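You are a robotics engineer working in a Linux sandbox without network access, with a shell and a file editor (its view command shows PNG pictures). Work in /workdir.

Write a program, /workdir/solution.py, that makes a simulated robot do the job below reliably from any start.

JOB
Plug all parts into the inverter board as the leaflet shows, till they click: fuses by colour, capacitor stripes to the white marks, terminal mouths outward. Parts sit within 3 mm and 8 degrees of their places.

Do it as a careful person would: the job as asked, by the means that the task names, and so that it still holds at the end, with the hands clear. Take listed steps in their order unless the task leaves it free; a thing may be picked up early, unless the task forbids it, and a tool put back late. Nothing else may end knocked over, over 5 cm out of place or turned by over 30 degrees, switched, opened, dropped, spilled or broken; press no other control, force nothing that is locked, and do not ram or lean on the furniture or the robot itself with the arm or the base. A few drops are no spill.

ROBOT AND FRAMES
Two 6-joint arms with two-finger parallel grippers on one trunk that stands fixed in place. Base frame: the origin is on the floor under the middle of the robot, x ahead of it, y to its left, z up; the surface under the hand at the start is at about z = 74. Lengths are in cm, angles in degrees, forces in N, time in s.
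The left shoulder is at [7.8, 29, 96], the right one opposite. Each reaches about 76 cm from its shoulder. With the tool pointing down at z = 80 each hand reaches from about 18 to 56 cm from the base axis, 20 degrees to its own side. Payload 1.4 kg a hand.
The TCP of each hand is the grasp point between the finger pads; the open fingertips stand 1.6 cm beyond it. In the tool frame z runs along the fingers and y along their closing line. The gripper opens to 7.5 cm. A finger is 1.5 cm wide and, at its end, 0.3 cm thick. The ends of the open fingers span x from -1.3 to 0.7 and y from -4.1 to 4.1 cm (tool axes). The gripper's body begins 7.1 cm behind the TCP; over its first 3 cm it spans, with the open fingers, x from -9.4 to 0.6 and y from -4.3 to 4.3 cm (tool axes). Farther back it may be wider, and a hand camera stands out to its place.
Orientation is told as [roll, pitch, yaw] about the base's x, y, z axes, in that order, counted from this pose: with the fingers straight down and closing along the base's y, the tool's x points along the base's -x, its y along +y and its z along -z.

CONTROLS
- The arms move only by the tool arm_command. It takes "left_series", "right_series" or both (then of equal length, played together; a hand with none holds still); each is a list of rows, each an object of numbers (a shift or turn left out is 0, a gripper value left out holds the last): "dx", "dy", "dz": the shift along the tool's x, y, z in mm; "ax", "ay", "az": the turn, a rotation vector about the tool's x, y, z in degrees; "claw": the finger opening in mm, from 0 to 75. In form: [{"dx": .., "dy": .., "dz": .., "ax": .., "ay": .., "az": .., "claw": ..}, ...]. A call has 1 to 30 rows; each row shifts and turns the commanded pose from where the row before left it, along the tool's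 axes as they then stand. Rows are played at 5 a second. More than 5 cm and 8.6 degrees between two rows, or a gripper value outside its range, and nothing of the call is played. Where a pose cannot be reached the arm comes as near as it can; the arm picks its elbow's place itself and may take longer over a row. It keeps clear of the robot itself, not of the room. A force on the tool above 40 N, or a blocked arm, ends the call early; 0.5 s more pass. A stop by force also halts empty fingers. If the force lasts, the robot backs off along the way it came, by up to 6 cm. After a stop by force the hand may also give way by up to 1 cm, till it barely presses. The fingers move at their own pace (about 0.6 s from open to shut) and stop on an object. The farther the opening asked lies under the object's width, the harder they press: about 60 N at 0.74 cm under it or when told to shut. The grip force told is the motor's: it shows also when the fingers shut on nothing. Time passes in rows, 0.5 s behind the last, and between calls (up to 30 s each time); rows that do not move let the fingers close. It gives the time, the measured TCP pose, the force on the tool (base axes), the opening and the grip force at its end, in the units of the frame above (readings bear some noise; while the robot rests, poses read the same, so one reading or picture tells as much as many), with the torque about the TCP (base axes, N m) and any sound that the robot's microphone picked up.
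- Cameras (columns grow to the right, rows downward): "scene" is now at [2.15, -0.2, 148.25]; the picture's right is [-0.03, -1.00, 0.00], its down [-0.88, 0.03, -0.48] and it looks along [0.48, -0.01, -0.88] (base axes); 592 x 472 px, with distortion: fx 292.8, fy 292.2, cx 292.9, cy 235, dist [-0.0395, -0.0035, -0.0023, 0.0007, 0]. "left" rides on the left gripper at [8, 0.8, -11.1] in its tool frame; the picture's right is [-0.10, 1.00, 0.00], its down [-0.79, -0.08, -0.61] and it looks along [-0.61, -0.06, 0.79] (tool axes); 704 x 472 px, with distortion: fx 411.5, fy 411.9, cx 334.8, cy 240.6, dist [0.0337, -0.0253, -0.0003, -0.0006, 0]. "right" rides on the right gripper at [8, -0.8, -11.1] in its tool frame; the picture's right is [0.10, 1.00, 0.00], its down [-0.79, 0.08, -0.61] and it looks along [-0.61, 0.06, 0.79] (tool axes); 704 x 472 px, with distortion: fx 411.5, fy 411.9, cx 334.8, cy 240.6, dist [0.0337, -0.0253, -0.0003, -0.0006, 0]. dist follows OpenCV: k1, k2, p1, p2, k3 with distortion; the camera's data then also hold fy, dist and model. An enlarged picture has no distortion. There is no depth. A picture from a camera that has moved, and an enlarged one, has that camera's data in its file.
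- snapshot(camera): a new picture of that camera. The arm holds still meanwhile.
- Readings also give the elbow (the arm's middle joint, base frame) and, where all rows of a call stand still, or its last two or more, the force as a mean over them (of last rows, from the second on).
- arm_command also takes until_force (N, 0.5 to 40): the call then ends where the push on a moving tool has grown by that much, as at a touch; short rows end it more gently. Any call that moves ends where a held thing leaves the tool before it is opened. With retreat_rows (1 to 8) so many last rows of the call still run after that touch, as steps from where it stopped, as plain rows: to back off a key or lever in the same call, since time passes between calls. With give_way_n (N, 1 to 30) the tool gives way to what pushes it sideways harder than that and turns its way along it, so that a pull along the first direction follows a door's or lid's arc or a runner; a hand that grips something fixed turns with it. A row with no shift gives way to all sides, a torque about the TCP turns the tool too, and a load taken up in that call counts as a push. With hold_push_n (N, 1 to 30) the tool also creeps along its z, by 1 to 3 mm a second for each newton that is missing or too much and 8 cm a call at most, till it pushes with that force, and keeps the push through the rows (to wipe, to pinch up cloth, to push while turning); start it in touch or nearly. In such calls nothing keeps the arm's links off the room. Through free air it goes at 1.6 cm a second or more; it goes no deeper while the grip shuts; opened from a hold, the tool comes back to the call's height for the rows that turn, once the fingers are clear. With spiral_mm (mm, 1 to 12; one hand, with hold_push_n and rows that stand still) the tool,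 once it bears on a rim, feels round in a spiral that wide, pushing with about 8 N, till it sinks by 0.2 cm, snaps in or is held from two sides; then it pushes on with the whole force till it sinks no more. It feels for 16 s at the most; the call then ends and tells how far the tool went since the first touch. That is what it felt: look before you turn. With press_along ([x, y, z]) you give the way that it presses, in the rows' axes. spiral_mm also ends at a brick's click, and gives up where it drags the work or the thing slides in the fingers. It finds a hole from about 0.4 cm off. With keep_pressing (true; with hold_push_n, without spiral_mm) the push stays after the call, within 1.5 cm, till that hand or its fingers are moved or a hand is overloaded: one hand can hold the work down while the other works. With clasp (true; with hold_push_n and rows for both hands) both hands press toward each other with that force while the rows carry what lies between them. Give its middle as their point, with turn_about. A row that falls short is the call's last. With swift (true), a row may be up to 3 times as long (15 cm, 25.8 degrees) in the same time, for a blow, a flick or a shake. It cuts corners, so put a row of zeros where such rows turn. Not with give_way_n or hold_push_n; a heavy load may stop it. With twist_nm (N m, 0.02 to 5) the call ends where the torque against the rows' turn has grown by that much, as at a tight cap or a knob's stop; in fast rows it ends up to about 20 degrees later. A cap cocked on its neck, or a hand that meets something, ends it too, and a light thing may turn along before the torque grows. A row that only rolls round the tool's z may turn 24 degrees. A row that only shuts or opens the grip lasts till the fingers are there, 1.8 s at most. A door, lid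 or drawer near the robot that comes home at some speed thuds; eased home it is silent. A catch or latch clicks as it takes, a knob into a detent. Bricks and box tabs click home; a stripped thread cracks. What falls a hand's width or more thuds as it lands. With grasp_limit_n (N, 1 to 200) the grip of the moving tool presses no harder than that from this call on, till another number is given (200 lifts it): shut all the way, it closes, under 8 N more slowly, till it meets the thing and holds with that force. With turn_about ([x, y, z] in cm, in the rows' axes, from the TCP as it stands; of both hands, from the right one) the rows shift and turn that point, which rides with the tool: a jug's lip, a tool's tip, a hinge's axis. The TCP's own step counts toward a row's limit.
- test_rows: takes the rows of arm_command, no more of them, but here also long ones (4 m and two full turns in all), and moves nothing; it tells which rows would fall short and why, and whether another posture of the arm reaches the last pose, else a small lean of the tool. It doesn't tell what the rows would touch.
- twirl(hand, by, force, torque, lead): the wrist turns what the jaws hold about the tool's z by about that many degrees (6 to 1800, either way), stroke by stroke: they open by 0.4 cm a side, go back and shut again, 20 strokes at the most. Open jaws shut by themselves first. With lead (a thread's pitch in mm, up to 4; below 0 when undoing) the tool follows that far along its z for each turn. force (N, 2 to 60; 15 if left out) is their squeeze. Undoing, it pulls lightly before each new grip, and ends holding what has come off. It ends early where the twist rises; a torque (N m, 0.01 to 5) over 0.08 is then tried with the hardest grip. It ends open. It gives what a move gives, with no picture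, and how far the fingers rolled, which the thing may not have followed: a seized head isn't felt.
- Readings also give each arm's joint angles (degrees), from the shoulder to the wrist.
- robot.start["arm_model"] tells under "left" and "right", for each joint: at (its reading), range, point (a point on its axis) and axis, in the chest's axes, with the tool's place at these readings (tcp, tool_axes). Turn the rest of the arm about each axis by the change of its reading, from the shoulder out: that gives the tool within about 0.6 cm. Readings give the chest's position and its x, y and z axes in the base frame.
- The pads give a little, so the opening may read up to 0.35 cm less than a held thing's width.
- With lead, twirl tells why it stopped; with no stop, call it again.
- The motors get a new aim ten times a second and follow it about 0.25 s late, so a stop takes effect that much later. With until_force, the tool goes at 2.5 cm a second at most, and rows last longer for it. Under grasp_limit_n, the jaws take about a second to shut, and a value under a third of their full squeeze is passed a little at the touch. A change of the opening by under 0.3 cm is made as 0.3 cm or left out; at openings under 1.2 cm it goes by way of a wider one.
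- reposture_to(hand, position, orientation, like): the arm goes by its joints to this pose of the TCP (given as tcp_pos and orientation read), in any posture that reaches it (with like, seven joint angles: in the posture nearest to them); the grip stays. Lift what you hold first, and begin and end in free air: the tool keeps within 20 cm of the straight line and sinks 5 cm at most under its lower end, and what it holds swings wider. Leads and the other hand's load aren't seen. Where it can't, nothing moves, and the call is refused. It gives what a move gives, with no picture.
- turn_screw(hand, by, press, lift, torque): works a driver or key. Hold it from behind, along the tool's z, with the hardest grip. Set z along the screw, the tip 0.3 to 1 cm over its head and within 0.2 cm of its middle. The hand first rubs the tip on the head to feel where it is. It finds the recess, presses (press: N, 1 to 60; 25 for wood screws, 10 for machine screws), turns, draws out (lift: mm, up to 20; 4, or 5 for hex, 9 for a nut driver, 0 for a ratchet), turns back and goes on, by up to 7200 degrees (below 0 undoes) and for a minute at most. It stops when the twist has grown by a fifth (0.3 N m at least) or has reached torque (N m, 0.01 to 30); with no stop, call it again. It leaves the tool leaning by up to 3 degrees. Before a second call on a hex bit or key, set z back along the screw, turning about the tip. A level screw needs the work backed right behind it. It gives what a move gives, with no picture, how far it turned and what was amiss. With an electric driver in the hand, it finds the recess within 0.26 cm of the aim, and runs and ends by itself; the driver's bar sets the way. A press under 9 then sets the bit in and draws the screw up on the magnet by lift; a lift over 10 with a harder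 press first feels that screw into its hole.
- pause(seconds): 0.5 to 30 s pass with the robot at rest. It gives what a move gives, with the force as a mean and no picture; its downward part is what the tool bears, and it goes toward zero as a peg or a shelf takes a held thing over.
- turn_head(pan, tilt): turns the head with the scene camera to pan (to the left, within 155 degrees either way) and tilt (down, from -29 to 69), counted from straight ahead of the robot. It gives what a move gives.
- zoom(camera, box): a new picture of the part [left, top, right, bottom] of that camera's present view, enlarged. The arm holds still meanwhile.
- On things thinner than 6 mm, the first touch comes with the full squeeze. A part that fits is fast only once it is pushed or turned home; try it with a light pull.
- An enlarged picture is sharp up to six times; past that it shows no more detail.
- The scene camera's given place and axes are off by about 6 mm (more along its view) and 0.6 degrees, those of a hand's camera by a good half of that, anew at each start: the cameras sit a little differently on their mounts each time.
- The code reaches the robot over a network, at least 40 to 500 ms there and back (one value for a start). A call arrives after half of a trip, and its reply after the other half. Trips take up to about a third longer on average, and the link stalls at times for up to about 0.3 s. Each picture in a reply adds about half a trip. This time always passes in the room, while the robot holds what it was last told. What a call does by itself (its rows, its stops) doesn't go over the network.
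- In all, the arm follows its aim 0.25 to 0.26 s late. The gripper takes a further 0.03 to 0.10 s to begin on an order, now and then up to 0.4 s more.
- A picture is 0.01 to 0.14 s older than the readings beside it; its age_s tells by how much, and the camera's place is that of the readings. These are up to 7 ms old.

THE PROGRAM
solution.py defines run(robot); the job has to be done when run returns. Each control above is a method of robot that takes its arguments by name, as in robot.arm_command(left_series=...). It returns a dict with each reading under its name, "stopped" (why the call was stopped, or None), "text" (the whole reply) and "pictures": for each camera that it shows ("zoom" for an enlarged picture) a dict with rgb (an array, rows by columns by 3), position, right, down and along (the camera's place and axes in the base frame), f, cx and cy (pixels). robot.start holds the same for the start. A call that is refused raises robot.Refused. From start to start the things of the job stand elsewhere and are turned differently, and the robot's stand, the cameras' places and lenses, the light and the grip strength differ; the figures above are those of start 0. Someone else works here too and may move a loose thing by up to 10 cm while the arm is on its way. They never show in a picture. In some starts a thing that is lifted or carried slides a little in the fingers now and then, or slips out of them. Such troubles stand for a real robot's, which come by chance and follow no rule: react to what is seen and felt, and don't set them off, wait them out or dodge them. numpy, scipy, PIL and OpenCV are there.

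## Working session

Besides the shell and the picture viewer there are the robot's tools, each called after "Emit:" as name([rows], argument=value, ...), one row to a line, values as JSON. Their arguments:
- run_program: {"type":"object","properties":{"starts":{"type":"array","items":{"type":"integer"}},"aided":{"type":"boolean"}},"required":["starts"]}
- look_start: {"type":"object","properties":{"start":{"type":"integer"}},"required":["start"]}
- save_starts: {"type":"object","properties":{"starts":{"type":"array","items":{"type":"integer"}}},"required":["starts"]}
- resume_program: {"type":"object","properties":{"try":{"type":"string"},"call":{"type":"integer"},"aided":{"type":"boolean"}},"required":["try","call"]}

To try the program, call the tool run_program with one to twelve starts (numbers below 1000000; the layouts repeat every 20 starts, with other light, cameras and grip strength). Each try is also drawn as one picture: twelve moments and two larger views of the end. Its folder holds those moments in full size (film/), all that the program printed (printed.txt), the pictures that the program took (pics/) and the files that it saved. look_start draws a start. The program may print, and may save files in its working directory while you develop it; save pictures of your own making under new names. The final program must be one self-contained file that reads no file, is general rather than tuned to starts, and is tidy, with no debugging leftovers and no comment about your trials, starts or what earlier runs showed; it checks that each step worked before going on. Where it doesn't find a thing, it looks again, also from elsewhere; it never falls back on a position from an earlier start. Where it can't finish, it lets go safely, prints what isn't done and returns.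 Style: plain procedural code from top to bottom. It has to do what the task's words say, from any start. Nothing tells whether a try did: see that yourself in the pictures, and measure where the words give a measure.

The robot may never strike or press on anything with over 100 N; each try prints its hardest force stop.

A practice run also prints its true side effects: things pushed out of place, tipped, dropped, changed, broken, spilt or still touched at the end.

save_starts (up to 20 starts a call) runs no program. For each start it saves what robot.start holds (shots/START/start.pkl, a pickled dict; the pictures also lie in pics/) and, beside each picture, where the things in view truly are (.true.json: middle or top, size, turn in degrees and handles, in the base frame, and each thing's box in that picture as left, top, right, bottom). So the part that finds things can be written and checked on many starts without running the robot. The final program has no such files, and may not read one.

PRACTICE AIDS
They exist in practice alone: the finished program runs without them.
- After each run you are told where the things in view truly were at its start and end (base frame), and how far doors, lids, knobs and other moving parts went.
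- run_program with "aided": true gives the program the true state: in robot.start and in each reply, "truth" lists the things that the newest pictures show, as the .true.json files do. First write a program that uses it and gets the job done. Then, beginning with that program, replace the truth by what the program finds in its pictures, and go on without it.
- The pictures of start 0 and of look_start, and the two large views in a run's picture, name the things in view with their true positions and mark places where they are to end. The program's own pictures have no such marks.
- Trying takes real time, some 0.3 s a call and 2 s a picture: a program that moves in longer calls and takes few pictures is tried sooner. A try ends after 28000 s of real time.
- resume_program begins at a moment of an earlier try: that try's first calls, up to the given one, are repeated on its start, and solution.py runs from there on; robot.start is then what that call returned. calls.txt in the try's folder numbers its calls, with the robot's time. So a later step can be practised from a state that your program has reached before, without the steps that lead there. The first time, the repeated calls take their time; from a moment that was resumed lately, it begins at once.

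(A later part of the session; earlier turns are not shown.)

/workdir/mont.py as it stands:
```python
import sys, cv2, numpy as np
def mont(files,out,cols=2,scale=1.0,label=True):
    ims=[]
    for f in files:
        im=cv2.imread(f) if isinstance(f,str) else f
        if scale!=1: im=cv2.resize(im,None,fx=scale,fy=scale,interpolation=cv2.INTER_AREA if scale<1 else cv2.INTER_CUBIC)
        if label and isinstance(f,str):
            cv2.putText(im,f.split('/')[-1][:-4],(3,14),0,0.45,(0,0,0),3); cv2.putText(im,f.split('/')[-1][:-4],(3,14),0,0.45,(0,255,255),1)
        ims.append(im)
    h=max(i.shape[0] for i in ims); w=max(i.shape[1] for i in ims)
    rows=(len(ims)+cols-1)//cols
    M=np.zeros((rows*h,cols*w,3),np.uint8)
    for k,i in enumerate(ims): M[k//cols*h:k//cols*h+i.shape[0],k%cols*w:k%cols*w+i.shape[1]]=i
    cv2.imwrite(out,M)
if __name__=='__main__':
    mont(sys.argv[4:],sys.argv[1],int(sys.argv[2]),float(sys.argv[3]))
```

```bash
cd /workdir; grep -E "left the tool" -B7 runs/016_start9/out.txt | grep -vE "found|ways" | cut -c1-190 | head -20; grep -E "gripped|examine" runs/016_start9/out.txt | tail -12 | cut -c1-100; grep -E "found driver|found choke|missing" runs/016_start6/out.txt | head; grep -hE "LAND|PRESS|inspect|NO BOARD" runs/016_start*/out.txt | cut -c1-150
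```

```text
[382 913s]   examine transformer 1.11 [-.03 .03 -.30 .43 -.09 .46]
[384 919s]   half way [-.18 .18 -.07 -.09 -.36 .04] F=[-10   0   0] open 6.12
[385 921s]   close_in [0.09 .19 .11 -.21 .08 -.14] F=[-11  -1   1]
[386 923s]   gripped 3.54 of 3.60
[388 925s]   held transformer gap 3.54 [0.90 .95] [0.90 .95] [0.90 .95] [0.81 .87] [0.60 .73]
[388 925s]      moved 0.95 [-.04 .03 -.07 .09 .08 .20]
[388 925s] OPTIONS transformer right direct 12.05 handover 4.08 limit 12.05
[389 929s]   text: stopped in row 5 (right hand): the held thing left the tool; the commanded pose is now the measured one
[389 929s] TROUBLE the right arm was stopped: stopped in row 5 (right hand): the held thing left the tool; the commanded pose is now the measured one
--
[651 1526s]   examine choke 0.87 [-.18 -.00 .14 .83 .61 .84]
[652 1530s]   half way [-.07 .02 -.01 .01 -.11 -.04] F=[0 0 2] open 5.86
[653 1532s]   close_in [-.04 -.03 -.11 .11 .03 -.12] F=[ 0 -1  2]
[654 1534s]   gripped 3.26 of 3.40
[656 1536s]   held choke gap 3.26 [0.59 .65] [0.59 .65] [0.52 .63] [0.59 .65] [0.46 .58]
[656 1536s]      moved 0.65 [-.00 .05 -.03 .09 .00 .01]
[656 1536s] OPTIONS choke left direct 54.05 handover 2.54 limit 54.05
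[657 1540s]   text: stopped in row 6 (left hand): the held thing left the tool; the commanded pose is now the measured one
[657 1540s] TROUBLE the left arm was stopped: stopped in row 6 (left hand): the held thing left the tool; the commanded pose is now the measured one
[700 1632s]   examine choke 0.81 [0.01 .01 .16 -.37 -.58 .66]
[703 1639s]   gripped 1.48 of 1.10
[708 1648s]   examine choke 0.82 [0.06 .04 -.07 -.09 -.87 .28]
[711 1655s]   gripped 1.48 of 1.10
[717 1667s]   examine choke 0.89 [-.01 -.07 -.11 -3.20 .41 -.20]
[721 1677s]   gripped 1.47 of 1.10
[726 1686s]   examine choke 0.84 [0.01 .01 .11 -.68 -.00 -.13]
[729 1693s]   gripped 1.45 of 1.10
[734 1702s]   examine choke 0.83 [-.02 .07 -.00 .89 .60 -1.09]
[737 1710s]   gripped 1.44 of 1.10
[742 1719s]   examine choke 0.87 [0.02 .05 .00 .40 .17 .29]
[745 1726s]   gripped 1.40 of 1.10
[67 100s]   found choke 0.89 [41 24 75] up [0.02 1.00 -.03] yaw 146
[67 100s]   missing {'driver'}
[86 240s]   found driver 0.68 [36 -6.12 75] up [0.04 .99 .16] yaw 71
[86 240s]   survey done; missing set()
[121 264s]   found choke 0.84 [37 19 76] up [-.01 -.00 -1.00] yaw 178
[121 264s]   missing {'driver'}
[141 376s]   found driver 0.68 [36 -6.08 75] up [-.05 1.00 -.05] yaw -109
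[141 376s]   survey done; missing set()
[417 888s]  LAND 0 aim [0.00 .00] drift [0.00 .00] place [0.00 -.05 .12 -.35 -.16 .16] pin 0.80 read [0.16 -.12 .07] u [-1.00 .09] F=[0 0 7]
[419 890s]  PRESS 12 place [-.02 -.04 .13 -.44 -.02 .16] F=[-4  2 14] False
[420 892s]  PRESS 22 snap F=[-2  0 25]
[425 902s]   inspect transformer 0.48 0.51
[751 1510s]   inspect transformer 0.49 0.48
[351 862s]  LAND 0 aim [0.00 .00] drift [0.00 .00] place [-.06 -.05 .20 .04 .57 -.14] pin 0.80 read [-.01 -.14 .07] u [-1.00 .10] F=[-1  1  5]
[353 865s]  PRESS 12 place [-.11 -.04 .17 .12 .72 -.18] F=[ 1 -2 15] False
[354 867s]  PRESS 22 snap F=[-3  1 24]
[359 877s]   inspect transformer 0.60 0.63
[608 1406s]   inspect transformer 0.61 0.63
[422 987s]  LAND 0 aim [0.00 .00] drift [0.00 .00] place [-.09 .05 .60 .15 -.39 .84] pin 0.80 read [-.08 .05 .48] u [-1.00 .10] F=[-3  1  6]
[423 990s]  PRESS 12 snap F=[ 5 -5 16]
[428 1001s]   inspect transformer 0.62 0.63
[748 1658s]   inspect transformer 0.62 0.63
[449 1082s]  LAND 0 aim [0.00 .00] drift [0.00 .00] place [-.03 -.05 .18 -.16 .16 .18] pin 0.80 read [-.07 -.16 .11] u [-1.00 .03] F=[-2  2  5]
[450 1085s]  PRESS 12 snap F=[-2  1 16]
[455 1096s]   inspect transformer 0.61 0.63
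[749 1734s]   inspect transformer 0.60 0.62
```

```bash
cd /workdir; ls runs/016_start6/pics | sed -n '20,50p' | grep png | tr '\n' ' '; rm -f tmp/m.png; python3 mont.py tmp/m.png 2 0.75 $(ls runs/016_start6/*inspect.jpg | head -1) $(ls runs/016_start9/*inspect.jpg | tail -1)
```

```text
013_zoom.png 014_zoom.png 017_left.png 020_left.png 022_left.png 025_left.png 028_left.png 030_left.png 033_left.png 038_right.png 041_right.png 043_right.png 046_right.png 048_right.png 051_right.png 053_right.png 
```

View /workdir/tmp/m.png

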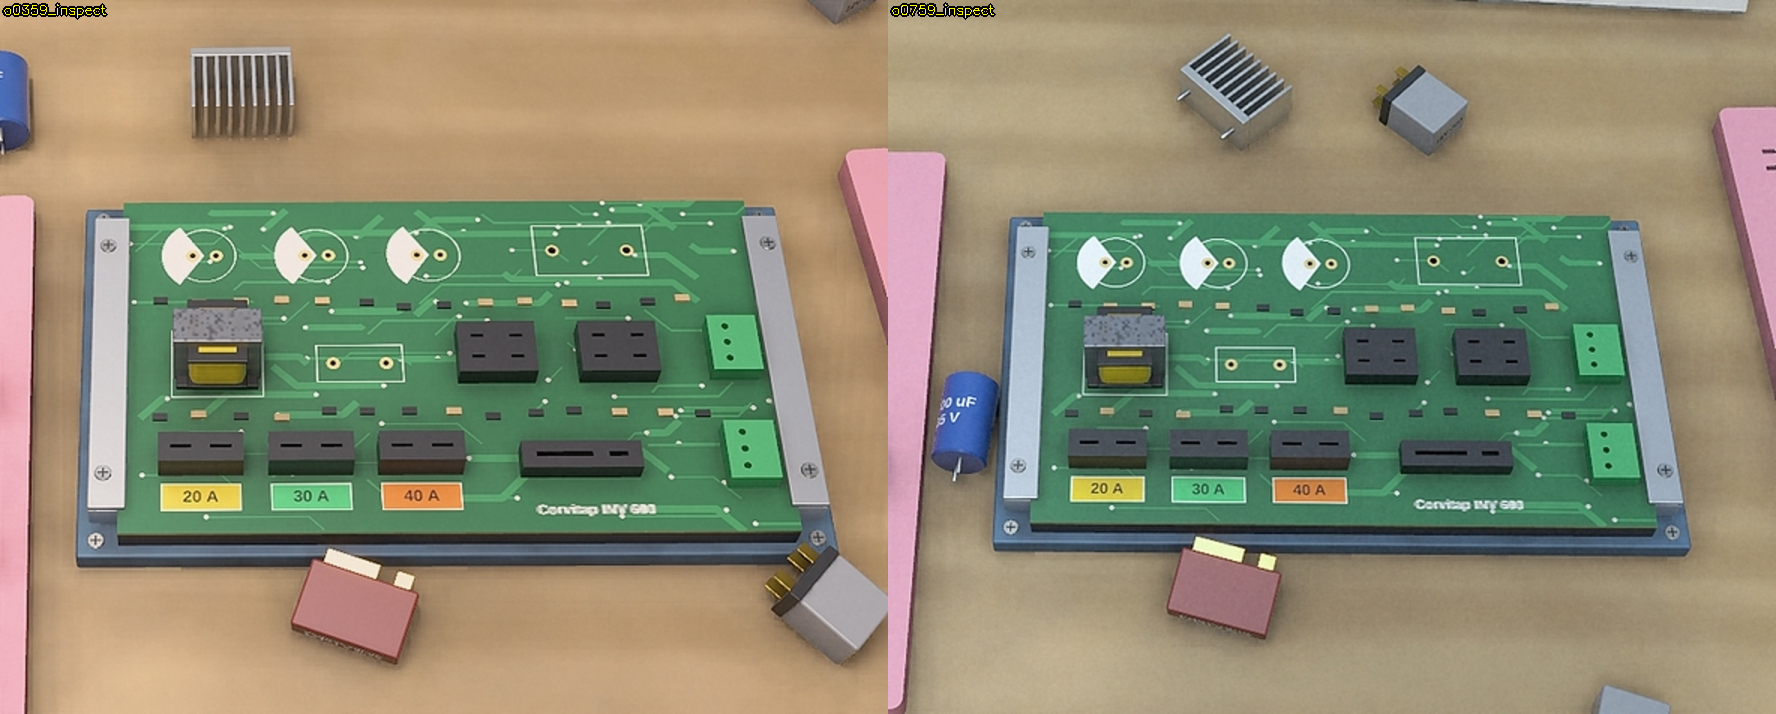

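```bash
cd /workdir; wc src/*; cat src/s2_models*; cat dev/f1.py; cat dev/tail.py | head -80
```

```text
  151   765  5035 src/s1_geometry.py
  224  1533 11024 src/s2_models.py
  197  1381  9067 src/s3_vision.py
  259  1400 10713 src/s4_arms.py
  187  1152  8320 src/s5_room.py
   98   564  4565 src/s6_setup.py
  217  1542 11719 src/s7_find.py
  255  2049 14386 src/s8_plan.py
  171  1061  8087 src/s9a_track.py
  341  1884 15266 src/s9b_skills.py
 2100 13331 98182 total


# ---------------------------------------------------------------- shapes of the things

# The ranges of hue, saturation and value of each colour, in a light in which the bench's wood looks like WOOD.
WOOD = np.array([200, 170, 122], np.float32)
ANY_HUE = (-99, 399)
SHADES = {
    'wood': ((32, 41), (0.31, 0.49), (0.3, 1.3)),
    'foam': ((-38, -9), (0.17, 0.47), (0.5, 1.8)),
    'dark': (ANY_HUE, (0, 0.28), (0, 0.48)),
    'grey': (ANY_HUE, (0, 0.15), (0.4, 1.0)),
    'white': (ANY_HUE, (0, 0.2), (0.7, 2)),
    'blue': ((212, 245), (0.25, 1), (0.15, 2)),
    'red': ((-5, 8), (0.38, 0.8), (0.2, 0.85)),
    'green': ((118, 155), (0.35, 0.9), (0.25, 2)),
    'yellow': ((43, 68), (0.52, 1), (0.55, 2)),
    'orange': ((14, 32), (0.56, 1), (0.6, 2)),
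    'copper': ((15, 38), (0.52, 1), (0.1, 0.65)),
}
COLOURS = list(SHADES)


def build(pieces, pitch=0.12):
    """Makes a model for the camera from convex pieces (corners, colour or None, weight of its edges).

    Edge rows: place, direction, the normals of both faces, weight. Skin rows: place, normal, colour, piece.
    """
    edges, skin, solids = [], [np.zeros((0, 8))], []
    rng = np.random.default_rng(0)
    for k, (corners, colour, weight) in enumerate(pieces):
        hull = ConvexHull(corners)
        normals = hull.equations[:, :3]
        if hull.volume / hull.area > 0.012:
            solids.append(planes(corners))
        for i, c in itertools.product(range(len(normals)), range(3)):
            j = hull.neighbors[i, c]
            a, b = corners[hull.simplices[i, c - 1]], corners[hull.simplices[i, c - 2]]
            if weight and j > i and normals[i] @ normals[j] < 0.9999 and norm(b - a) > 0.06:
                n = max(1, int(norm(b - a) / pitch))
                edges.append(np.c_[a + (np.arange(n)[:, None] + 0.5) / n * (b - a),
                                   np.tile(np.r_[unit(b - a), normals[i], normals[j], weight], (n, 1))])
        if colour:
            faces = corners[hull.simplices]
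            area = np.cumsum(norm(np.cross(faces[:, 1] - faces[:, 0], faces[:, 2] - faces[:, 0])) / 2)
            n = int(area[-1] * 10) + 1
            i = np.searchsorted(area, (np.arange(n) + 0.5) / n * area[-1])
            skin.append(np.c_[np.einsum('nk,nkd->nd', rng.dirichlet([1.6] * 3, n), faces[i]), normals[i],
                              np.tile([COLOURS.index(colour), k], (n, 1))])
    edges, skin = np.vstack(edges), np.vstack(skin)
    for k, piece in enumerate(pieces):
        faces = planes(piece[0])
        edges = edges[(edges[:, :3] @ faces[:, :3].T + faces[:, 3]).max(1) > -0.004]
        skin = skin[((skin[:, :3] @ faces[:, :3].T + faces[:, 3]).max(1) > 0.001) | (skin[:, 7] == k)]
    return SimpleNamespace(edges=edges, skin=skin, solids=solids, corners=np.vstack([p[0] for p in pieces]))


def print_at(z):
    return z - 0.01, z + 0.01


def disc(radius, z, corners=12):
    return rod([(radius, h) for h in print_at(z)], corners)


def sector(radius, z, half):
    return np.vstack([rod([(radius, h) for h in print_at(z)], 9, (180 - half, 180 + half)),
                      [[0, 0, h] for h in print_at(z)]])


def pairs(x, y):
    return sorted({(a * x, b * y) for a in (-1, 1) for b in (-1, 1)})


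def pins(places, length):
    return [(rod([(0.055, 0), (0.055, 0.12 - length), (0.02, -length)], 8) + [x, y, 0], None, 1) for x, y in places]


def blades(places, width, length):
    return [(box(width, 0.08, (-length, 0)) + [x, y, 0], None, 1) for x, y in places]


def capacitor_shape():
    return [(rod([(1.15, 0), (1.256, 0.106), (1.256, 3.894), (1.15, 4)]), 'blue', 1),
            (disc(1.06, 4, 24), 'dark', 1), (sector(1.06, 4.01, 66), 'white', 1),
            (rod([(1.27, 0.07), (1.27, 3.88)], 4, (158, 202)), 'white', 1)] + pins(pairs(0.5, 0), 0.7)


def relay_shape():
    return [(box(2.75, 2.02, (0, 0.54)), 'dark', 1),
            (box(2.73, 1.99, (0.54, 3.27)), 'grey', 1)] + blades(pairs(0.8, 0.5), 0.47, 0.8)


def fuse_shape(colour):
    return [(box(2.85, 0.68, (0, 1.84)), colour, 1),
            (box(2.9, 0.87, (1.84, 2.15)), colour, 1)] + blades(pairs(0.8, 0), 0.77, 1.1)


def driver_shape():
    letters = [box(0.15, 0.63, print_at(2.79)) + [x, 0.01, 0] for x in (-1.555, -0.93, -0.3, 0.515, 1.1)]
    letters += [box((0.59, 0.95), 0.11, print_at(2.79)) + [0, y, 0] for y in (-0.25, 0.02, 0.27)]
    return ([(box(4.34, 1.16, (0.03, 2.77)), 'red', 1)] + [(stroke, 'white', 1) for stroke in letters]
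            + blades([(-0.73, 0)], 2.2, 0.73) + blades([(1.45, 0)], 0.68, 0.73))


def terminal_shape():
    ways = (-0.76, 0, 0.76)
    return ([(box(1.56, 2.35, (0, 1.85)), 'green', 1), (box((0.3, 0.78), 2.12, print_at(1.85)), 'dark', 1)]
            + [(box(print_at(0.78), 0.53, (0.47, 1.18)) + [0, y, 0], 'dark', 1) for y in ways]
            + [(disc(0.24, 1.85) + [-0.2, y, 0], 'grey', 1) for y in ways] + pins([(-0.3, y) for y in ways], 0.83))


def heat_sink_shape():
    fins = [(box(0.18, 2.36, (0.48, 3.38)) + [0.5525 * k, 0, 0], 'grey', 1 if abs(k) == 4 else 0.5)
            for k in range(-4, 5)]
    return [(box(4.6, 2.36, (0, 0.48)), 'grey', 1)] + fins + pins(pairs(1.6, 0), 0.8)


def transformer_shape():
    winding = np.vstack([box(x, y, (0.63, 2.34)) for x, y in ((2.24, 2.29), (2.06, 2.71), (1.64, 2.89))])
    return ([(box(3.6, 1.57, (0.04, 2.94)), 'dark', 1), (winding, 'yellow', 1),
             (box(1.53, 2.14, print_at(2.52)), 'yellow', 1)]
            + [(box(2.44, 2.97, z), 'dark', 1) for z in ((0.28, 0.63), (2.34, 2.52))]
            + [(box(3.39, 0.48, (0, 0.28)) + [0, y, 0], 'dark', 1) for y in (-1.11, 1.11)] + pins(pairs(1.1, 0.8), 0.8))


def choke_shape():
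    tube = np.radians([-90, -54, -18, 18, 54, 90])
    ring = rod(zip(1.12 + 0.41 * np.cos(tube), 0.41 * np.sin(tube)), 18)[:, [0, 2, 1]] + [0, 0, 1.95]
    return [(box(3.4, 1.53, (0, 0.39)), 'white', 1), (ring, 'copper', 0.4)] + pins(pairs(1.1, 0), 0.73)


def kind(shape, colour, size, pin, flat=1, ways=2, faces=None):
    """A kind of part. Its frame lies in the middle of the face that sits on the board, z up, x as on the board.

    size: the body; pin: length of the pins; flat: the axis that points up when it lies; ways: 2 if a half turn about z
    leaves it alike; faces: the boxes within which fingers that close along x or along y find a hold.
    """
    whole = (size[0], size[1], (0, size[2]))
    return SimpleNamespace(model=build(shape), colour=colour, size=np.array(size), pin=pin, flat=flat, ways=ways,
                           faces=[box(*face) for face in faces or (whole, whole)])


KINDS = {
    'choke': kind(choke_shape(), 'copper', (3.4, 1.56, 3.5), 0.73, faces=((3.4, 1.5, (0, 2.3)), (2.4, 1.1, (0.5, 3.4)))),
    'transformer': kind(transformer_shape(), 'yellow', (3.6, 3.0, 2.95), 0.8,
                        faces=((3.6, 1.6, (0, 2.95)), (2.4, 3.0, (0.3, 2.5)))),
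    'capacitor': kind(capacitor_shape(), 'blue', (2.5, 2.5, 4.0), 0.7, flat=0, ways=1,
                      faces=((2.5, 1.0, (0, 4)), (1.0, 2.5, (0, 4)))),
    'driver': kind(driver_shape(), 'red', (4.4, 1.16, 2.8), 0.73, ways=1),
    'heat sink': kind(heat_sink_shape(), 'grey', (4.6, 2.4, 3.4), 0.8),
    'relay': kind(relay_shape(), 'grey', (2.78, 2.05, 3.3), 0.8),
    'yellow fuse': kind(fuse_shape('yellow'), 'yellow', (2.9, 0.86, 2.17), 1.1),
    'green fuse': kind(fuse_shape('green'), 'green', (2.9, 0.86, 2.17), 1.1),
    'orange fuse': kind(fuse_shape('orange'), 'orange', (2.9, 0.86, 2.17), 1.1),
    'terminal': kind(terminal_shape(), 'green', (1.58, 2.38, 1.87), 0.83, flat=0, ways=1),
}

# The leaflet's steps, in order. Places are in the board's frame: x along it toward the terminals, z up from its face.
STEPS = [
    [('choke', (-3.6, -0.2, 0)), ('transformer', (-9.5, -0.2, 0))],
    [('capacitor', (x, 5.2, 0)) for x in (-0.4, -5.2, -10)],
    [('heat sink', (6.5, 5.4, 0)), ('driver', (5, -5, 0.9))],
    [('relay', (x, 0, 1)) for x in (2, 7)],
    [('orange fuse', (-1.4, -4.8, 1.3)), ('green fuse', (-5.8, -4.8, 1.3)), ('yellow fuse', (-10.2, -4.8, 1.3))],
    [('terminal', (11.8, y, 0.9)) for y in (0.2, -4.8)],
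]
SOCKETS = {'driver': (4.8, 1.2), 'relay': (3.2, 2.4), 'fuse': (3.4, 1.3), 'terminal': (2.0, 2.6)}
TABLE_Z, FOAM_Z, BOARD_Z = 74., 75.4, 76.2


def board_shape():
    """The board's outline, its sockets and the print round each place."""
    pieces = [box(27, 16, (-0.02, 0)), box(1.46, 13.95, (0, 0.27)) + [13.95, 0, 0],
              box(1.46, 13.95, (0, 0.27)) - [13.95, 0, 0]]
    frames = {'choke': (3.55, 1.76, 1.1, 0), 'transformer': (3.75, 3.15, 1.1, 0.8), 'heat sink': (4.76, 2.57, 1.6, 0)}
    for name, (x, y, z) in itertools.chain(*STEPS):
        name = name.replace('heat sink', 'heat_sink').split()[-1].replace('_', ' ')
        marks = [box(*SOCKETS[name], (0, z))] if name in SOCKETS else []
        if name in frames:
            w, t, *pitch = frames[name]
            marks += [box(w + 0.13, t + 0.13, print_at(0)), box(w - 0.13, t - 0.13, print_at(0.008))]
            marks += [disc(r, h) + [a, b, 0] for a, b in pairs(*pitch) for r, h in ((0.29, 0.016), (0.11, 0.024))]
        elif name == 'capacitor':
            marks += [sector(1.82, 0, 55), disc(0.29, 0) + [0.5, 0, 0]]
            marks += [disc(0.11, 0.008) + [a, 0, 0] for a in (-0.5, 0.5)]
        elif name == 'fuse':
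            marks += [box(3.26, 1.26, print_at(0)) - [0, 1.6, 0]]
            marks += [box(0.84, 0.16, print_at(z)) + [a, 0, 0] for a in (-0.8, 0.8)]
        elif name == 'relay':
            marks += [box(0.52, 0.16, print_at(z)) + [a, b, 0] for a, b in pairs(0.8, 0.5)]
        elif name == 'driver':
            marks += [box(span, 0.2, print_at(z)) for span in ((-1.82, 0.42), (1.08, 1.82))]
        else:
            marks += [disc(0.12, z) + [-0.3, b, 0] for b in (-0.76, 0, 0.76)]
        pieces += [mark + [x, y, 0] for mark in marks]
    return [(piece, None, 1) for piece in pieces]


BOARD = build(board_shape(), 0.25)
FOAM = build([(box(12.4, 28, (-1.4, 0)), None, 1)], 0.3)

# Sections through a finger in the tool frame, from its tip back: z, the span in x, the span in y from the gap's edge.
FINGER = [(1.5, (-0.73, 0.54), (-0.01, 0.26)), (-1.33, (-2.6, 0.68), (-0.01, 0.63)),
          (-4.0, (-4.2, 0.73), (0.12, 1.72)), (-7.1, (-8.0, 0.7), (0.33, 2.9))]


def finger_pieces(gap):
    cuts = [box(x, y, (z,)) + [0, gap / 2, 0] for z, x, y in FINGER]
    return [np.vstack(pair) * [1, s, 1] for s in (-1, 1) for pair in zip(cuts, cuts[1:])]


def hand_solids(gap):
    """What a hand hides from a camera, in the tool frame."""
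    return [planes(p) for p in finger_pieces(gap) + [box((-9.4, 1.1), 11, (-10.3, -6.8)),
                                                     box((-7.6, -1.2), 6.4, (-21, -10.3))]]


def finger_model(gap):
    """The long edges and the tips of the fingers."""
    model = build([(piece, None, 1) for piece in finger_pieces(gap)])
    z, lengthwise = model.edges[:, 2], abs(model.edges[:, 5]) > 0.3
    model.edges = model.edges[(lengthwise & (z > -5.5)) | (z > 1.2)]
    return model
_run=run
def run(robot):
    t0=time.time(); _fill=fill; fails=[]
    def limited(name,target):
        if len(fails)>1 or S.now['clock']>2600: return
        _fill(name,target); say('=====',name,filled(target),'real %.0f'%(time.time()-t0))
        if not filled(target): fails.append(name)
    globals()['fill']=limited
    try: _run(robot)
    except Exception: say(traceback.format_exc())


# ======== dev only
import pickle, time, builtins, traceback, os
np.set_printoptions(precision=2,suppress=True,linewidth=250)
LOG=[]; _call=call
def fmt(x):
    if isinstance(x,(float,np.floating)): return '%.2f'%x
    if isinstance(x,np.ndarray) and x.ndim==1: return '['+' '.join(('%.2f' if abs(v)<10 else '%.0f')%v for v in x).replace('-0.','-.').replace(' 0.',' .')+']'
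    return x
def say(*a):
    with open('out.txt','a') as f: builtins.print('[%d %.0fs]'%(len(LOG),S.now['clock']),*map(fmt,a),file=f)
def forces(h): return 'F=%s'%np.round(S.now[h+'_ft_force']).astype(int)
def yaw_of(T): return round(np.degrees(np.arctan2(*T[1::-1,0 if abs(T[2,0])<.7 else 2])))
def call(name,**k):
    r=_call(name,**k); LOG.append(name)
    if r.get('truth'): S.truth=r['truth']
    s=[l for l in r['text'].split('\n') if not l.startswith(('left_','right_','clock','chest','head pan','stops so far')) and l.strip() and 'joints allow' not in l]
    if name in('snapshot','zoom'): s=[l for l in s if 'heard' in l]
    if s: say('  text:',' | '.join(s)[:400])
    if name in('arm_command','reposture_to'):
        with open('moves.pkl','ab') as f: pickle.dump((len(LOG),{h:(joints(h),S.aim[h],gap(h),S.now[h+'_ft_force']) for h in HANDS},r['stopped']),f)
    return r
_dress=dress
def dress(pic,camera,skip):
    p=_dress(pic,camera,skip)
    d={k:v for k,v in p.items() if k not in('rgb','like','bare','log','hiders') and type(k)==str}
    pickle.dump((d,{h:(tool(h),gap(h)) for h in HANDS},[(q.name,q.pose,q.hand,q.hold,q.seated) for q in S.parts],getattr(S,'board',None),getattr(S,'truth',None),dict(S.balance),list(S.fixtures)),open('p%04d.pkl'%len(LOG),'wb'))
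    return p
def checkpoint():
    d={k:v for k,v in vars(S).items() if k not in('robot','now','lens','parts')}
    d['parts']=[{k:v for k,v in vars(q).items() if k!='kind'} for q in S.parts]
    d['lens']={c:{k:(v[:,:,:0] if k=='rgb' else v) for k,v in p.items() if k not in('like','bare','log') and type(k)==str} for c,p in S.lens.items()}
    d['bench'],d['taken']=np.packbits(S.bench),np.packbits(S.taken); d['clock']=S.now['clock']
    pickle.dump(d,open('c%04d.pkl'%len(LOG),'wb'))
def restore(f):
    d=pickle.load(open(f,'rb')); vars(S).update(d)
    S.parts=[SimpleNamespace(kind=KINDS[q['name']],**q) for q in d['parts']]
    S.bench,S.taken=(np.unpackbits(d[k]).reshape(380,600)>0 for k in('bench','taken'))
def overlay(pic,items,k=1,gamma=0.8):
    im=cv2.resize((255*(pic['rgb'][:,:,::-1]/255.)**gamma).astype(np.uint8),None,fx=k,fy=k,interpolation=cv2.INTER_CUBIC)
    for model,T in items:
        E=seen_edges(model,pic,T)
        for u,v in (pixel(pic,carry(T,E[:,:3]))+.5)*k-.5: cv2.circle(im,(int(u*16),int(v*16)),10,(0,0,255),-1,cv2.LINE_AA,4)
    return im
def crop(pic,items,point,k=2,size=400):
    im=overlay(pic,items,k); u,v=np.clip(pixel(pic,point)*k-size/2,0,np.array(im.shape[1::-1])-size).astype(int)
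    return im[v:v+size,u:u+size]
def show(tag,pic,items,point): cv2.imwrite('o%04d_%s.jpg'%(len(LOG),tag.replace(' ','_')),crop(pic,items,point))
TN={'smoothing capacitor':'capacitor','changeover relay':'relay','blade fuse':'yellow fuse','driver module':'driver','terminal plug':'terminal','heat sink':'heat sink','drive transformer':'transformer','ring choke':'choke'}
def truth_pose(q):
    k=KINDS[TN[q['name']]]; R=rot([0,0,q['yaw']])
    if q['tilt']>40: R=R@(rot([0,-q['tilt'],0]) if k.flat==0 else rot([q['tilt'],0,0]))
    return pose(q['centre'],R)@pose([0,0,-(k.size[2]-k.pin)/2])
```

```bash
cd /workdir; cat src/s9b*
```

```text
# ---------------------------------------------------------------- taking, passing on and laying down

def back_off(hand, opening):
    """Opens the fingers and draws them back along their own axis."""
    grip(hand, opening)
    glide(hand, tool(hand) @ BACK, speed=5, rest=0)


def close_in(hand, goal):
    """Brings the open fingers to a pose along their own axis, in two steps. Returns whether they got there."""
    if norm(offset(goal @ BACK, tool(hand)) * [1, 1, 0.2, 0.05, 0.05, 0.05]) > 0.35:
        glide(hand, goal @ pose([0, 0, -3.1]), learn=True)
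    glide(hand, goal @ pose([0, 0, -1.5]), speed=3, learn=True)
    say('  half way', offset(goal @ pose([0, 0, -1.5]), tool(hand)), forces(hand), 'open', gap(hand))  #dev
    glide(hand, goal, speed=3)
    say('  close_in', offset(goal, tool(hand)), forces(hand))  #dev
    return norm(offset(goal, tool(hand))[:3] * [1, 0.7, 1]) < 0.55


def pick(part, take):
    """Takes a resting part, unless a close look shows that it calls for another grasp."""
    _, hand, G, width = take

    def costs():
        blocks = round_about(part, middle(part.kind, part.pose))
        return pick_costs((part.pose @ G)[None], np.array([width]), blocks, SPARES)[:, 0]

    choice = costs().argmin()
    park(OTHER[hand])
    if not allowed(hand, [part.pose @ G @ BACK, part.pose @ G]):
        S.misses += [part.pose @ G] * 3
        say('  not allowed')  #dev
        return
    travel(hand, part.pose @ G @ BACK, claw=width + 2 * SPARES[choice], rest=3)
    if not examine(part, hand):
        return
    goal = part.pose @ G
    if not np.isfinite(costs().min() + strain(hand, goal) + strain(hand, goal @ BACK)):
        return
    if costs()[choice] > costs().min() + 1:
        grip(hand, width + 2 * SPARES[costs().argmin()])
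    S.misses.append(goal)
    there = close_in(hand, goal)
    if there:
        grip(hand, 0)
    say('  gripped', gap(hand), 'of', width)  #dev
    if not there or not 0.35 < gap(hand) < width + 0.3:
        back_off(hand, max(width + 1.5, gap(hand)))
        raise Trouble('the grip on the %s missed' % part.name)
    part.hand, part.hold = hand, squared(part.kind, inv(tool(hand)) @ part.pose)
    glide(hand, pose([0, 0, 1.5]) @ tool(hand) @ pose([0, 0, -1.5 * (lean(goal) < 15)]), speed=3)
    look_held(part)
    S.misses.pop()


def hand_over(part, seat, where):
    """Passes a part to the other hand, which takes it with the given grasp, unless it has slid on the way."""
    giver, kind, (_, taker, G, width) = part.hand, part.kind, seat
    travel(giver, where @ inv(part.hold), rest=3)
    look_held(part)
    T = tool(giver) @ part.hold
    rooms = [between_hands(inv(part.hold)[None], np.array([gap(giver) + 0.08]), G[None], np.array([width]), spare)[0]
             for spare in SPARES[:4]]
    if not part.firm or norm(offset(where, T)[3:]) > 12 or max(rooms) < 0:
        return
    opening = width + 2 * next(spare for spare, room in zip(SPARES, rooms) if room >= min(max(rooms) - 0.1, 0.4))
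    travel(taker, T @ G @ BACK, claw=opening, rest=3)
    for _ in range(3):
        held_at, T, pic = tool(giver), tool(giver) @ part.hold, snapshot(taker, part)
        score, seen = rate(kind, pic, spotted(kind, pic, [T], 0.8, 1)[0], [0.3] * 3 + [1.5] * 3, prior=T)
        say('  taker sees', score, offset(T @ G, seen @ G), 'q', joints(giver), joints(taker), 'rooms', np.array(rooms)); show('taker', pic, [(kind.model, seen)], middle(kind, seen))  #dev
        T = seen if score > 0.4 else T
        if close_in(taker, T @ G) and norm(offset(held_at, tool(giver))[:3]) < 0.35:
            grip(taker, 0)
            say('  taken', gap(taker), 'of', width, forces(taker), 'giver moved', offset(held_at, tool(giver))[:3])  #dev
            if abs(gap(taker) - width + 0.08) < 0.3:
                part.hand, part.hold = taker, squared(kind, inv(tool(taker)) @ tool(giver) @ inv(held_at) @ T)
                back_off(giver, gap(giver) + 2 * SPARE + 0.1)
                park(giver)
                return look_held(part)
        say('  NOT taken; giver moved', offset(held_at, tool(giver))[:3])  #dev
        back_off(taker, opening)
        look_held(part)
    part.firm = False
    raise Trouble('the %s hand missed the %s' % (taker, part.name))


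def lay_down(part, seats):
    hand, width = part.hand, gap(part.hand) + 0.1
    T = plan_laying(part, seats, width)
    say('  lay at', middle(part.kind, T), 'up', T[2, :3], 'lean', lean(T @ inv(part.hold)))  #dev
    goal = T @ inv(part.hold)
    park(OTHER[hand])
    travel(hand, pose([0, 0, 2.5]) @ goal)
    check_grip(part)
    glide(hand, pose([0, 0, -0.05]) @ goal)
    part.hand, part.pose, part.laid = None, T, part.laid + 1
    back_off(hand, width + 2 * SPARE)


# ---------------------------------------------------------------- plugging in

HOVER = 2.2  # run-up of the pins, over which the joints take up their friction
ERRORS = box(*[np.arange(-0.36, 0.37, 0.04)] * 2)  # by how much the pictures may misplace the pins


def caught(miss, blur):
    """The chance that pins which are so far off find their holes."""
    return 1 / (1 + np.exp((norm(miss) - 0.11) / blur))


def sight_seat(part, target):
    """Looks at the held part and the board in one picture. Returns the part's pose in the frame of its place.

    S.seat is that place as the arm's readings have it.
    """
    pic, slot = snapshot(part.hand), inv(S.board) @ target
    T, _, quality = fit(BOARD, [pic], S.seat @ inv(slot), [0.5] * 3 + [1] * 3, reaches=(7, 5, 4, 3, 2, 1.5, 1.2, 1.2))
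    if quality > 0.42:
        S.seat = T @ slot
    else: say('  NO BOARD', quality)  #dev
    look_held(part, pic)
    return offset(S.seat, tool(part.hand) @ part.hold)


def plug(part, target):
    """Sets the pins down lightly, in other places till they sink in, and presses the part home."""
    hand, kind, planned = part.hand, part.kind, part.hold
    park(OTHER[hand])
    travel(hand, pose([0, 0, kind.pin + HOVER]) @ target @ inv(part.hold), rest=3)
    S.seat, S.clicked = target, False
    sight_seat(part, target)
    seat = S.seat
    say('  seat', offset(target, seat), 'q', joints(hand), 'lean', lean(tool(hand)))  #dev
    unsure = unit(carry(inv(seat), (tool(hand) @ mount(hand))[:3, 3])[:2])
    belief = (1 + (ERRORS @ unsure / 0.11) ** 2 / 4 + (ERRORS @ [-unsure[1], unsure[0]] / 0.06) ** 2 / 4) ** -3
    drift = np.zeros(2)
    for attempt in range(14):
        if not part.firm or norm(offset(planned, part.hold) * [1, 1, 1, 0.05, 0.05, 0.05]) > 0.6:
            return
        aim = -ERRORS[(caught(ERRORS[:, None] - ERRORS, 0.04) @ belief).argmax()]
        above = seat @ pose([*(aim - drift), kind.pin]) @ inv(part.hold)
        glide(hand, pose([0, 0, -0.4]) @ above, push=thrust(hand, (tool(hand) @ part.hold)[:3, 3], 4))
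        place = sight_seat(part, target)
        say(' LAND', attempt, 'aim', aim, 'drift', drift, 'place', place, 'pin', kind.pin, 'read', offset(seat, tool(hand) @ part.hold)[:3], 'u', unsure, forces(hand))  #dev
        if place[2] < kind.pin - 0.25 or caught(place[:2] + ERRORS, 0.02) @ belief > 0.15 * belief.sum():
            press_home(part, target, place[2])
        if S.clicked:
            part.hand, part.pose, part.seated = None, target, True
            return back_off(hand, gap(hand) + 2 * SPARE)
        belief *= 1 - 0.9 * caught(place[:2] + ERRORS, 0.02)
        drift += np.clip(place[:2] - aim, -0.3, 0.3) * (0.7 if attempt == 0 else 0.4)
        glide(hand, pose([0, 0, HOVER]) @ above, speed=5)
    part.firm = False
    raise Trouble('the %s does not find its holes' % part.name)


def press_home(part, target, height):
    """Presses harder and harder while the part sinks, till it clicks, and then eases off."""
    hand = part.hand
    for force in (12, 22, 30):
        bottom = pose([0, 0, -np.clip(height, 0, 0.4)]) @ tool(hand)
        start, push = S.aim[hand], thrust(hand, (tool(hand) @ part.hold)[:3, 3], force)
        end = leading(hand, [solve(hand, bottom)])[-1] + push
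        try:
            play(hand, [start + (end - start) * share for share in (0.25, 0.5, 0.75, 1)], rest=2)
        except Trouble:
            if not S.clicked:
                raise
        if not S.clicked:
            height = sight_seat(part, target)[2]
            say(' PRESS', force, 'place', offset(S.seat, tool(hand) @ part.hold), forces(hand), S.clicked)  #dev
        else: say(' PRESS', force, 'snap', forces(hand))  #dev
        if S.clicked or height > part.kind.pin - 0.25:
            break
    play(hand, [(S.aim[hand] + joints(hand)) / 2, joints(hand)], rest=0)


# ---------------------------------------------------------------- the job

NO_SEATS = {hand: [] for hand in HANDS}


def present_grasp(part):
    """The grasp with which a part is held, rated like the nearest of its kind's grasps."""
    table, G = grasps_of(part.kind), inv(part.hold)
    k = [norm(((table.pose - G)[:, :3] * [2, 2, 2, 1]).reshape(-1, 12)).argmin()]
    return SimpleNamespace(pose=G[None], width=table.width[k], cost=table.cost[k], aside=table.aside[k])


def pass_on(part, target, seats):
    """Plugs a held part in, or gives it to the other hand, or lays it down: whichever promises most."""
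    hand, grasp, limit = part.hand, present_grasp(part), detour_cost(part, seats) + 3
    if not part.firm or norm(offset(part.hold, squared(part.kind, part.hold))[3:]) > 5:
        return lay_down(part, seats)
    direct = min([seat[0] for seat in seatings(part, target, hand, grasp, 1)] + [limit])
    take = (grasp.cost[0], hand, grasp.pose[0], grasp.width[0])
    cost, _, seat, where = handover(part, [take], seats[OTHER[hand]], direct - 2 * (direct < limit))
    say('OPTIONS', part.name, hand, 'direct', direct, 'handover', cost if seat else None, 'limit', limit)  #dev
    if seat:
        hand_over(part, seat, where)
    elif direct < limit:
        plug(part, target)
    else:
        lay_down(part, seats)


def fetch(name, seats):
    """Takes the handiest loose part of a kind."""
    if name in missing():
        survey()
    plans = [(*plan_fetch(part, seats), part) for part in loose_parts() if part.name == name and part.pose is not None]
    cost, take, part = min(plans, key=lambda plan: plan[0], default=(0, None, None))
    if take is None:
        for part in loose_parts():
            part.pose = None if part.name == name else part.pose
        raise Trouble('no %s is within reach' % name)
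    say('FETCH', name, take[1], 'cost', cost, 'at', middle(part.kind, part.pose), 'lean', lean(part.pose @ take[2]), 'w', take[3])  #dev
    pick(part, take)


def recover():
    """After trouble: notes what has left the fingers and lifts the hands off whatever they touch."""
    call('pause', seconds=1)
    for hand in HANDS:
        part = held_by(hand)
        if part and gap(hand) < 0.35:
            part.hand = part.pose = None
        if clearance(placed(tool(hand), carried_balls(hand, gap(hand))), obstacles()) < 1:
            with suppress(Trouble):
                glide(hand, pose([0, 0, 2.5]) @ tool(hand))


def filled(target):
    return any(part.seated and part.pose is target for part in S.parts)


def fill(name, target):
    """Gets a part of that name into its place, as far as that can be done."""
    seats = all_seatings(next(part for part in S.parts if part.name == name and not part.seated), target)
    for _ in range(24):
        checkpoint()  #dev
        part = held_by('left') or held_by('right')
        try:
            if part is None:
                fetch(name, seats)
            elif part.name != name:
                lay_down(part, NO_SEATS)
            else:
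                pass_on(part, target, seats)
        except Trouble as trouble:
            print('Trying again:', trouble)
            say('TROUBLE', trouble)  #dev
            recover()
        if filled(target):
            return


def inspect(places):
    """Looks at the board from above. A part that is not in its place, or the wrong way round, counts as loose again."""
    for hand in HANDS:
        park(hand)
    pic = zoom('scene', S.board[:3, 3], 4.5)
    for part in S.parts:
        if part.seated and any(part.pose is target for _, target in places):
            kind, view, turned = part.kind, dict(pic, hiders=hiders(part)), part.pose @ turn(z=180)
            right, wrong = (rate(kind, view, T, [0.15, 0.15, 0.1, 1, 1, 2])[0] for T in (part.pose, turned))
            say('  inspect', part.name, right, wrong)  #dev
            if kind is KINDS['capacitor'] and wrong > right + 0.08:
                part.seated, part.pose = False, turned
            elif right < 0.25:
                part.seated, part.pose = False, None
    cv2.imwrite('o%04d_inspect.jpg' % len(LOG), overlay(pic, [(p.kind.model, p.pose) for p in S.parts if p.seated][-3:], 2))  #dev


def read_places():
    """Each step's places as (name, pose), with the fuses sorted by the colours of the labels on the board."""
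    steps = [[(name, S.board @ pose(slot)) for name, slot in step] for step in STEPS]
    pic = zoom('scene', S.board[:3, 3], 4.5)
    for step in steps:
        names, targets = zip(*step)
        if names[0].endswith('fuse'):
            label = box(np.arange(-1.4, 1.5, 0.2), (-2, -1.6), (-1.3,))
            colours = np.float32([[np.median(colours_at(pic, carry(T, label)), axis=0) for T in targets]])
            hues = cv2.cvtColor(colours * S.balance['scene'], cv2.COLOR_RGB2HSV)[0, :, 0]
            say('  label hues', hues)  #dev
            step[:] = zip(min(itertools.permutations(names), key=lambda order: np.sqrt(
                abs(hues - [np.mean(SHADES[KINDS[name].colour][0]) for name in order])).sum()), targets)
    return steps


def get_ready():
    """Finds the board and the fixtures, calibrates the arms and finds the parts."""
    for hand in HANDS:
        park(hand)
    call('turn_head', pan=0, tilt=58)
    find_board()
    balance([S.lens['scene']])
    map_fixtures(scene_tiles())
    S.fixtures.append(UNKNOWN)
    for hand in HANDS:
        calibrate_arm(hand)
    survey()


def let_go(hand):
    """Lays down what the hand holds, or else lowers it as far as there is room, and takes the hand away."""
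    for _ in range(3):
        try:
            if held_by(hand):
                lay_down(held_by(hand), NO_SEATS)
            return park(hand)
        except Trouble:
            recover()
    with suppress(Trouble):
        room = clearance(placed(tool(hand), carried_balls(hand, gap(hand))), obstacles())
        glide(hand, pose([0, 0, min(0.2 - room, 0)]) @ tool(hand))
        back_off(hand, gap(hand) + 2 * SPARE)


def run(robot):
    begin(robot)
    try:
        get_ready()
        for places in read_places():
            for _ in range(2):
                for name, target in places:
                    if not filled(target):
                        fill(name, target)
                with suppress(Trouble):
                    inspect(places)
                if all(filled(target) for _, target in places):
                    break
    except Trouble as trouble:
        print('Giving up:', trouble)
    for hand in HANDS:
        let_go(hand)
    left = [part.name for part in S.parts if not part.seated]
    print('Not plugged in: ' + ', '.join(left) if left else 'All parts are plugged in.')
```

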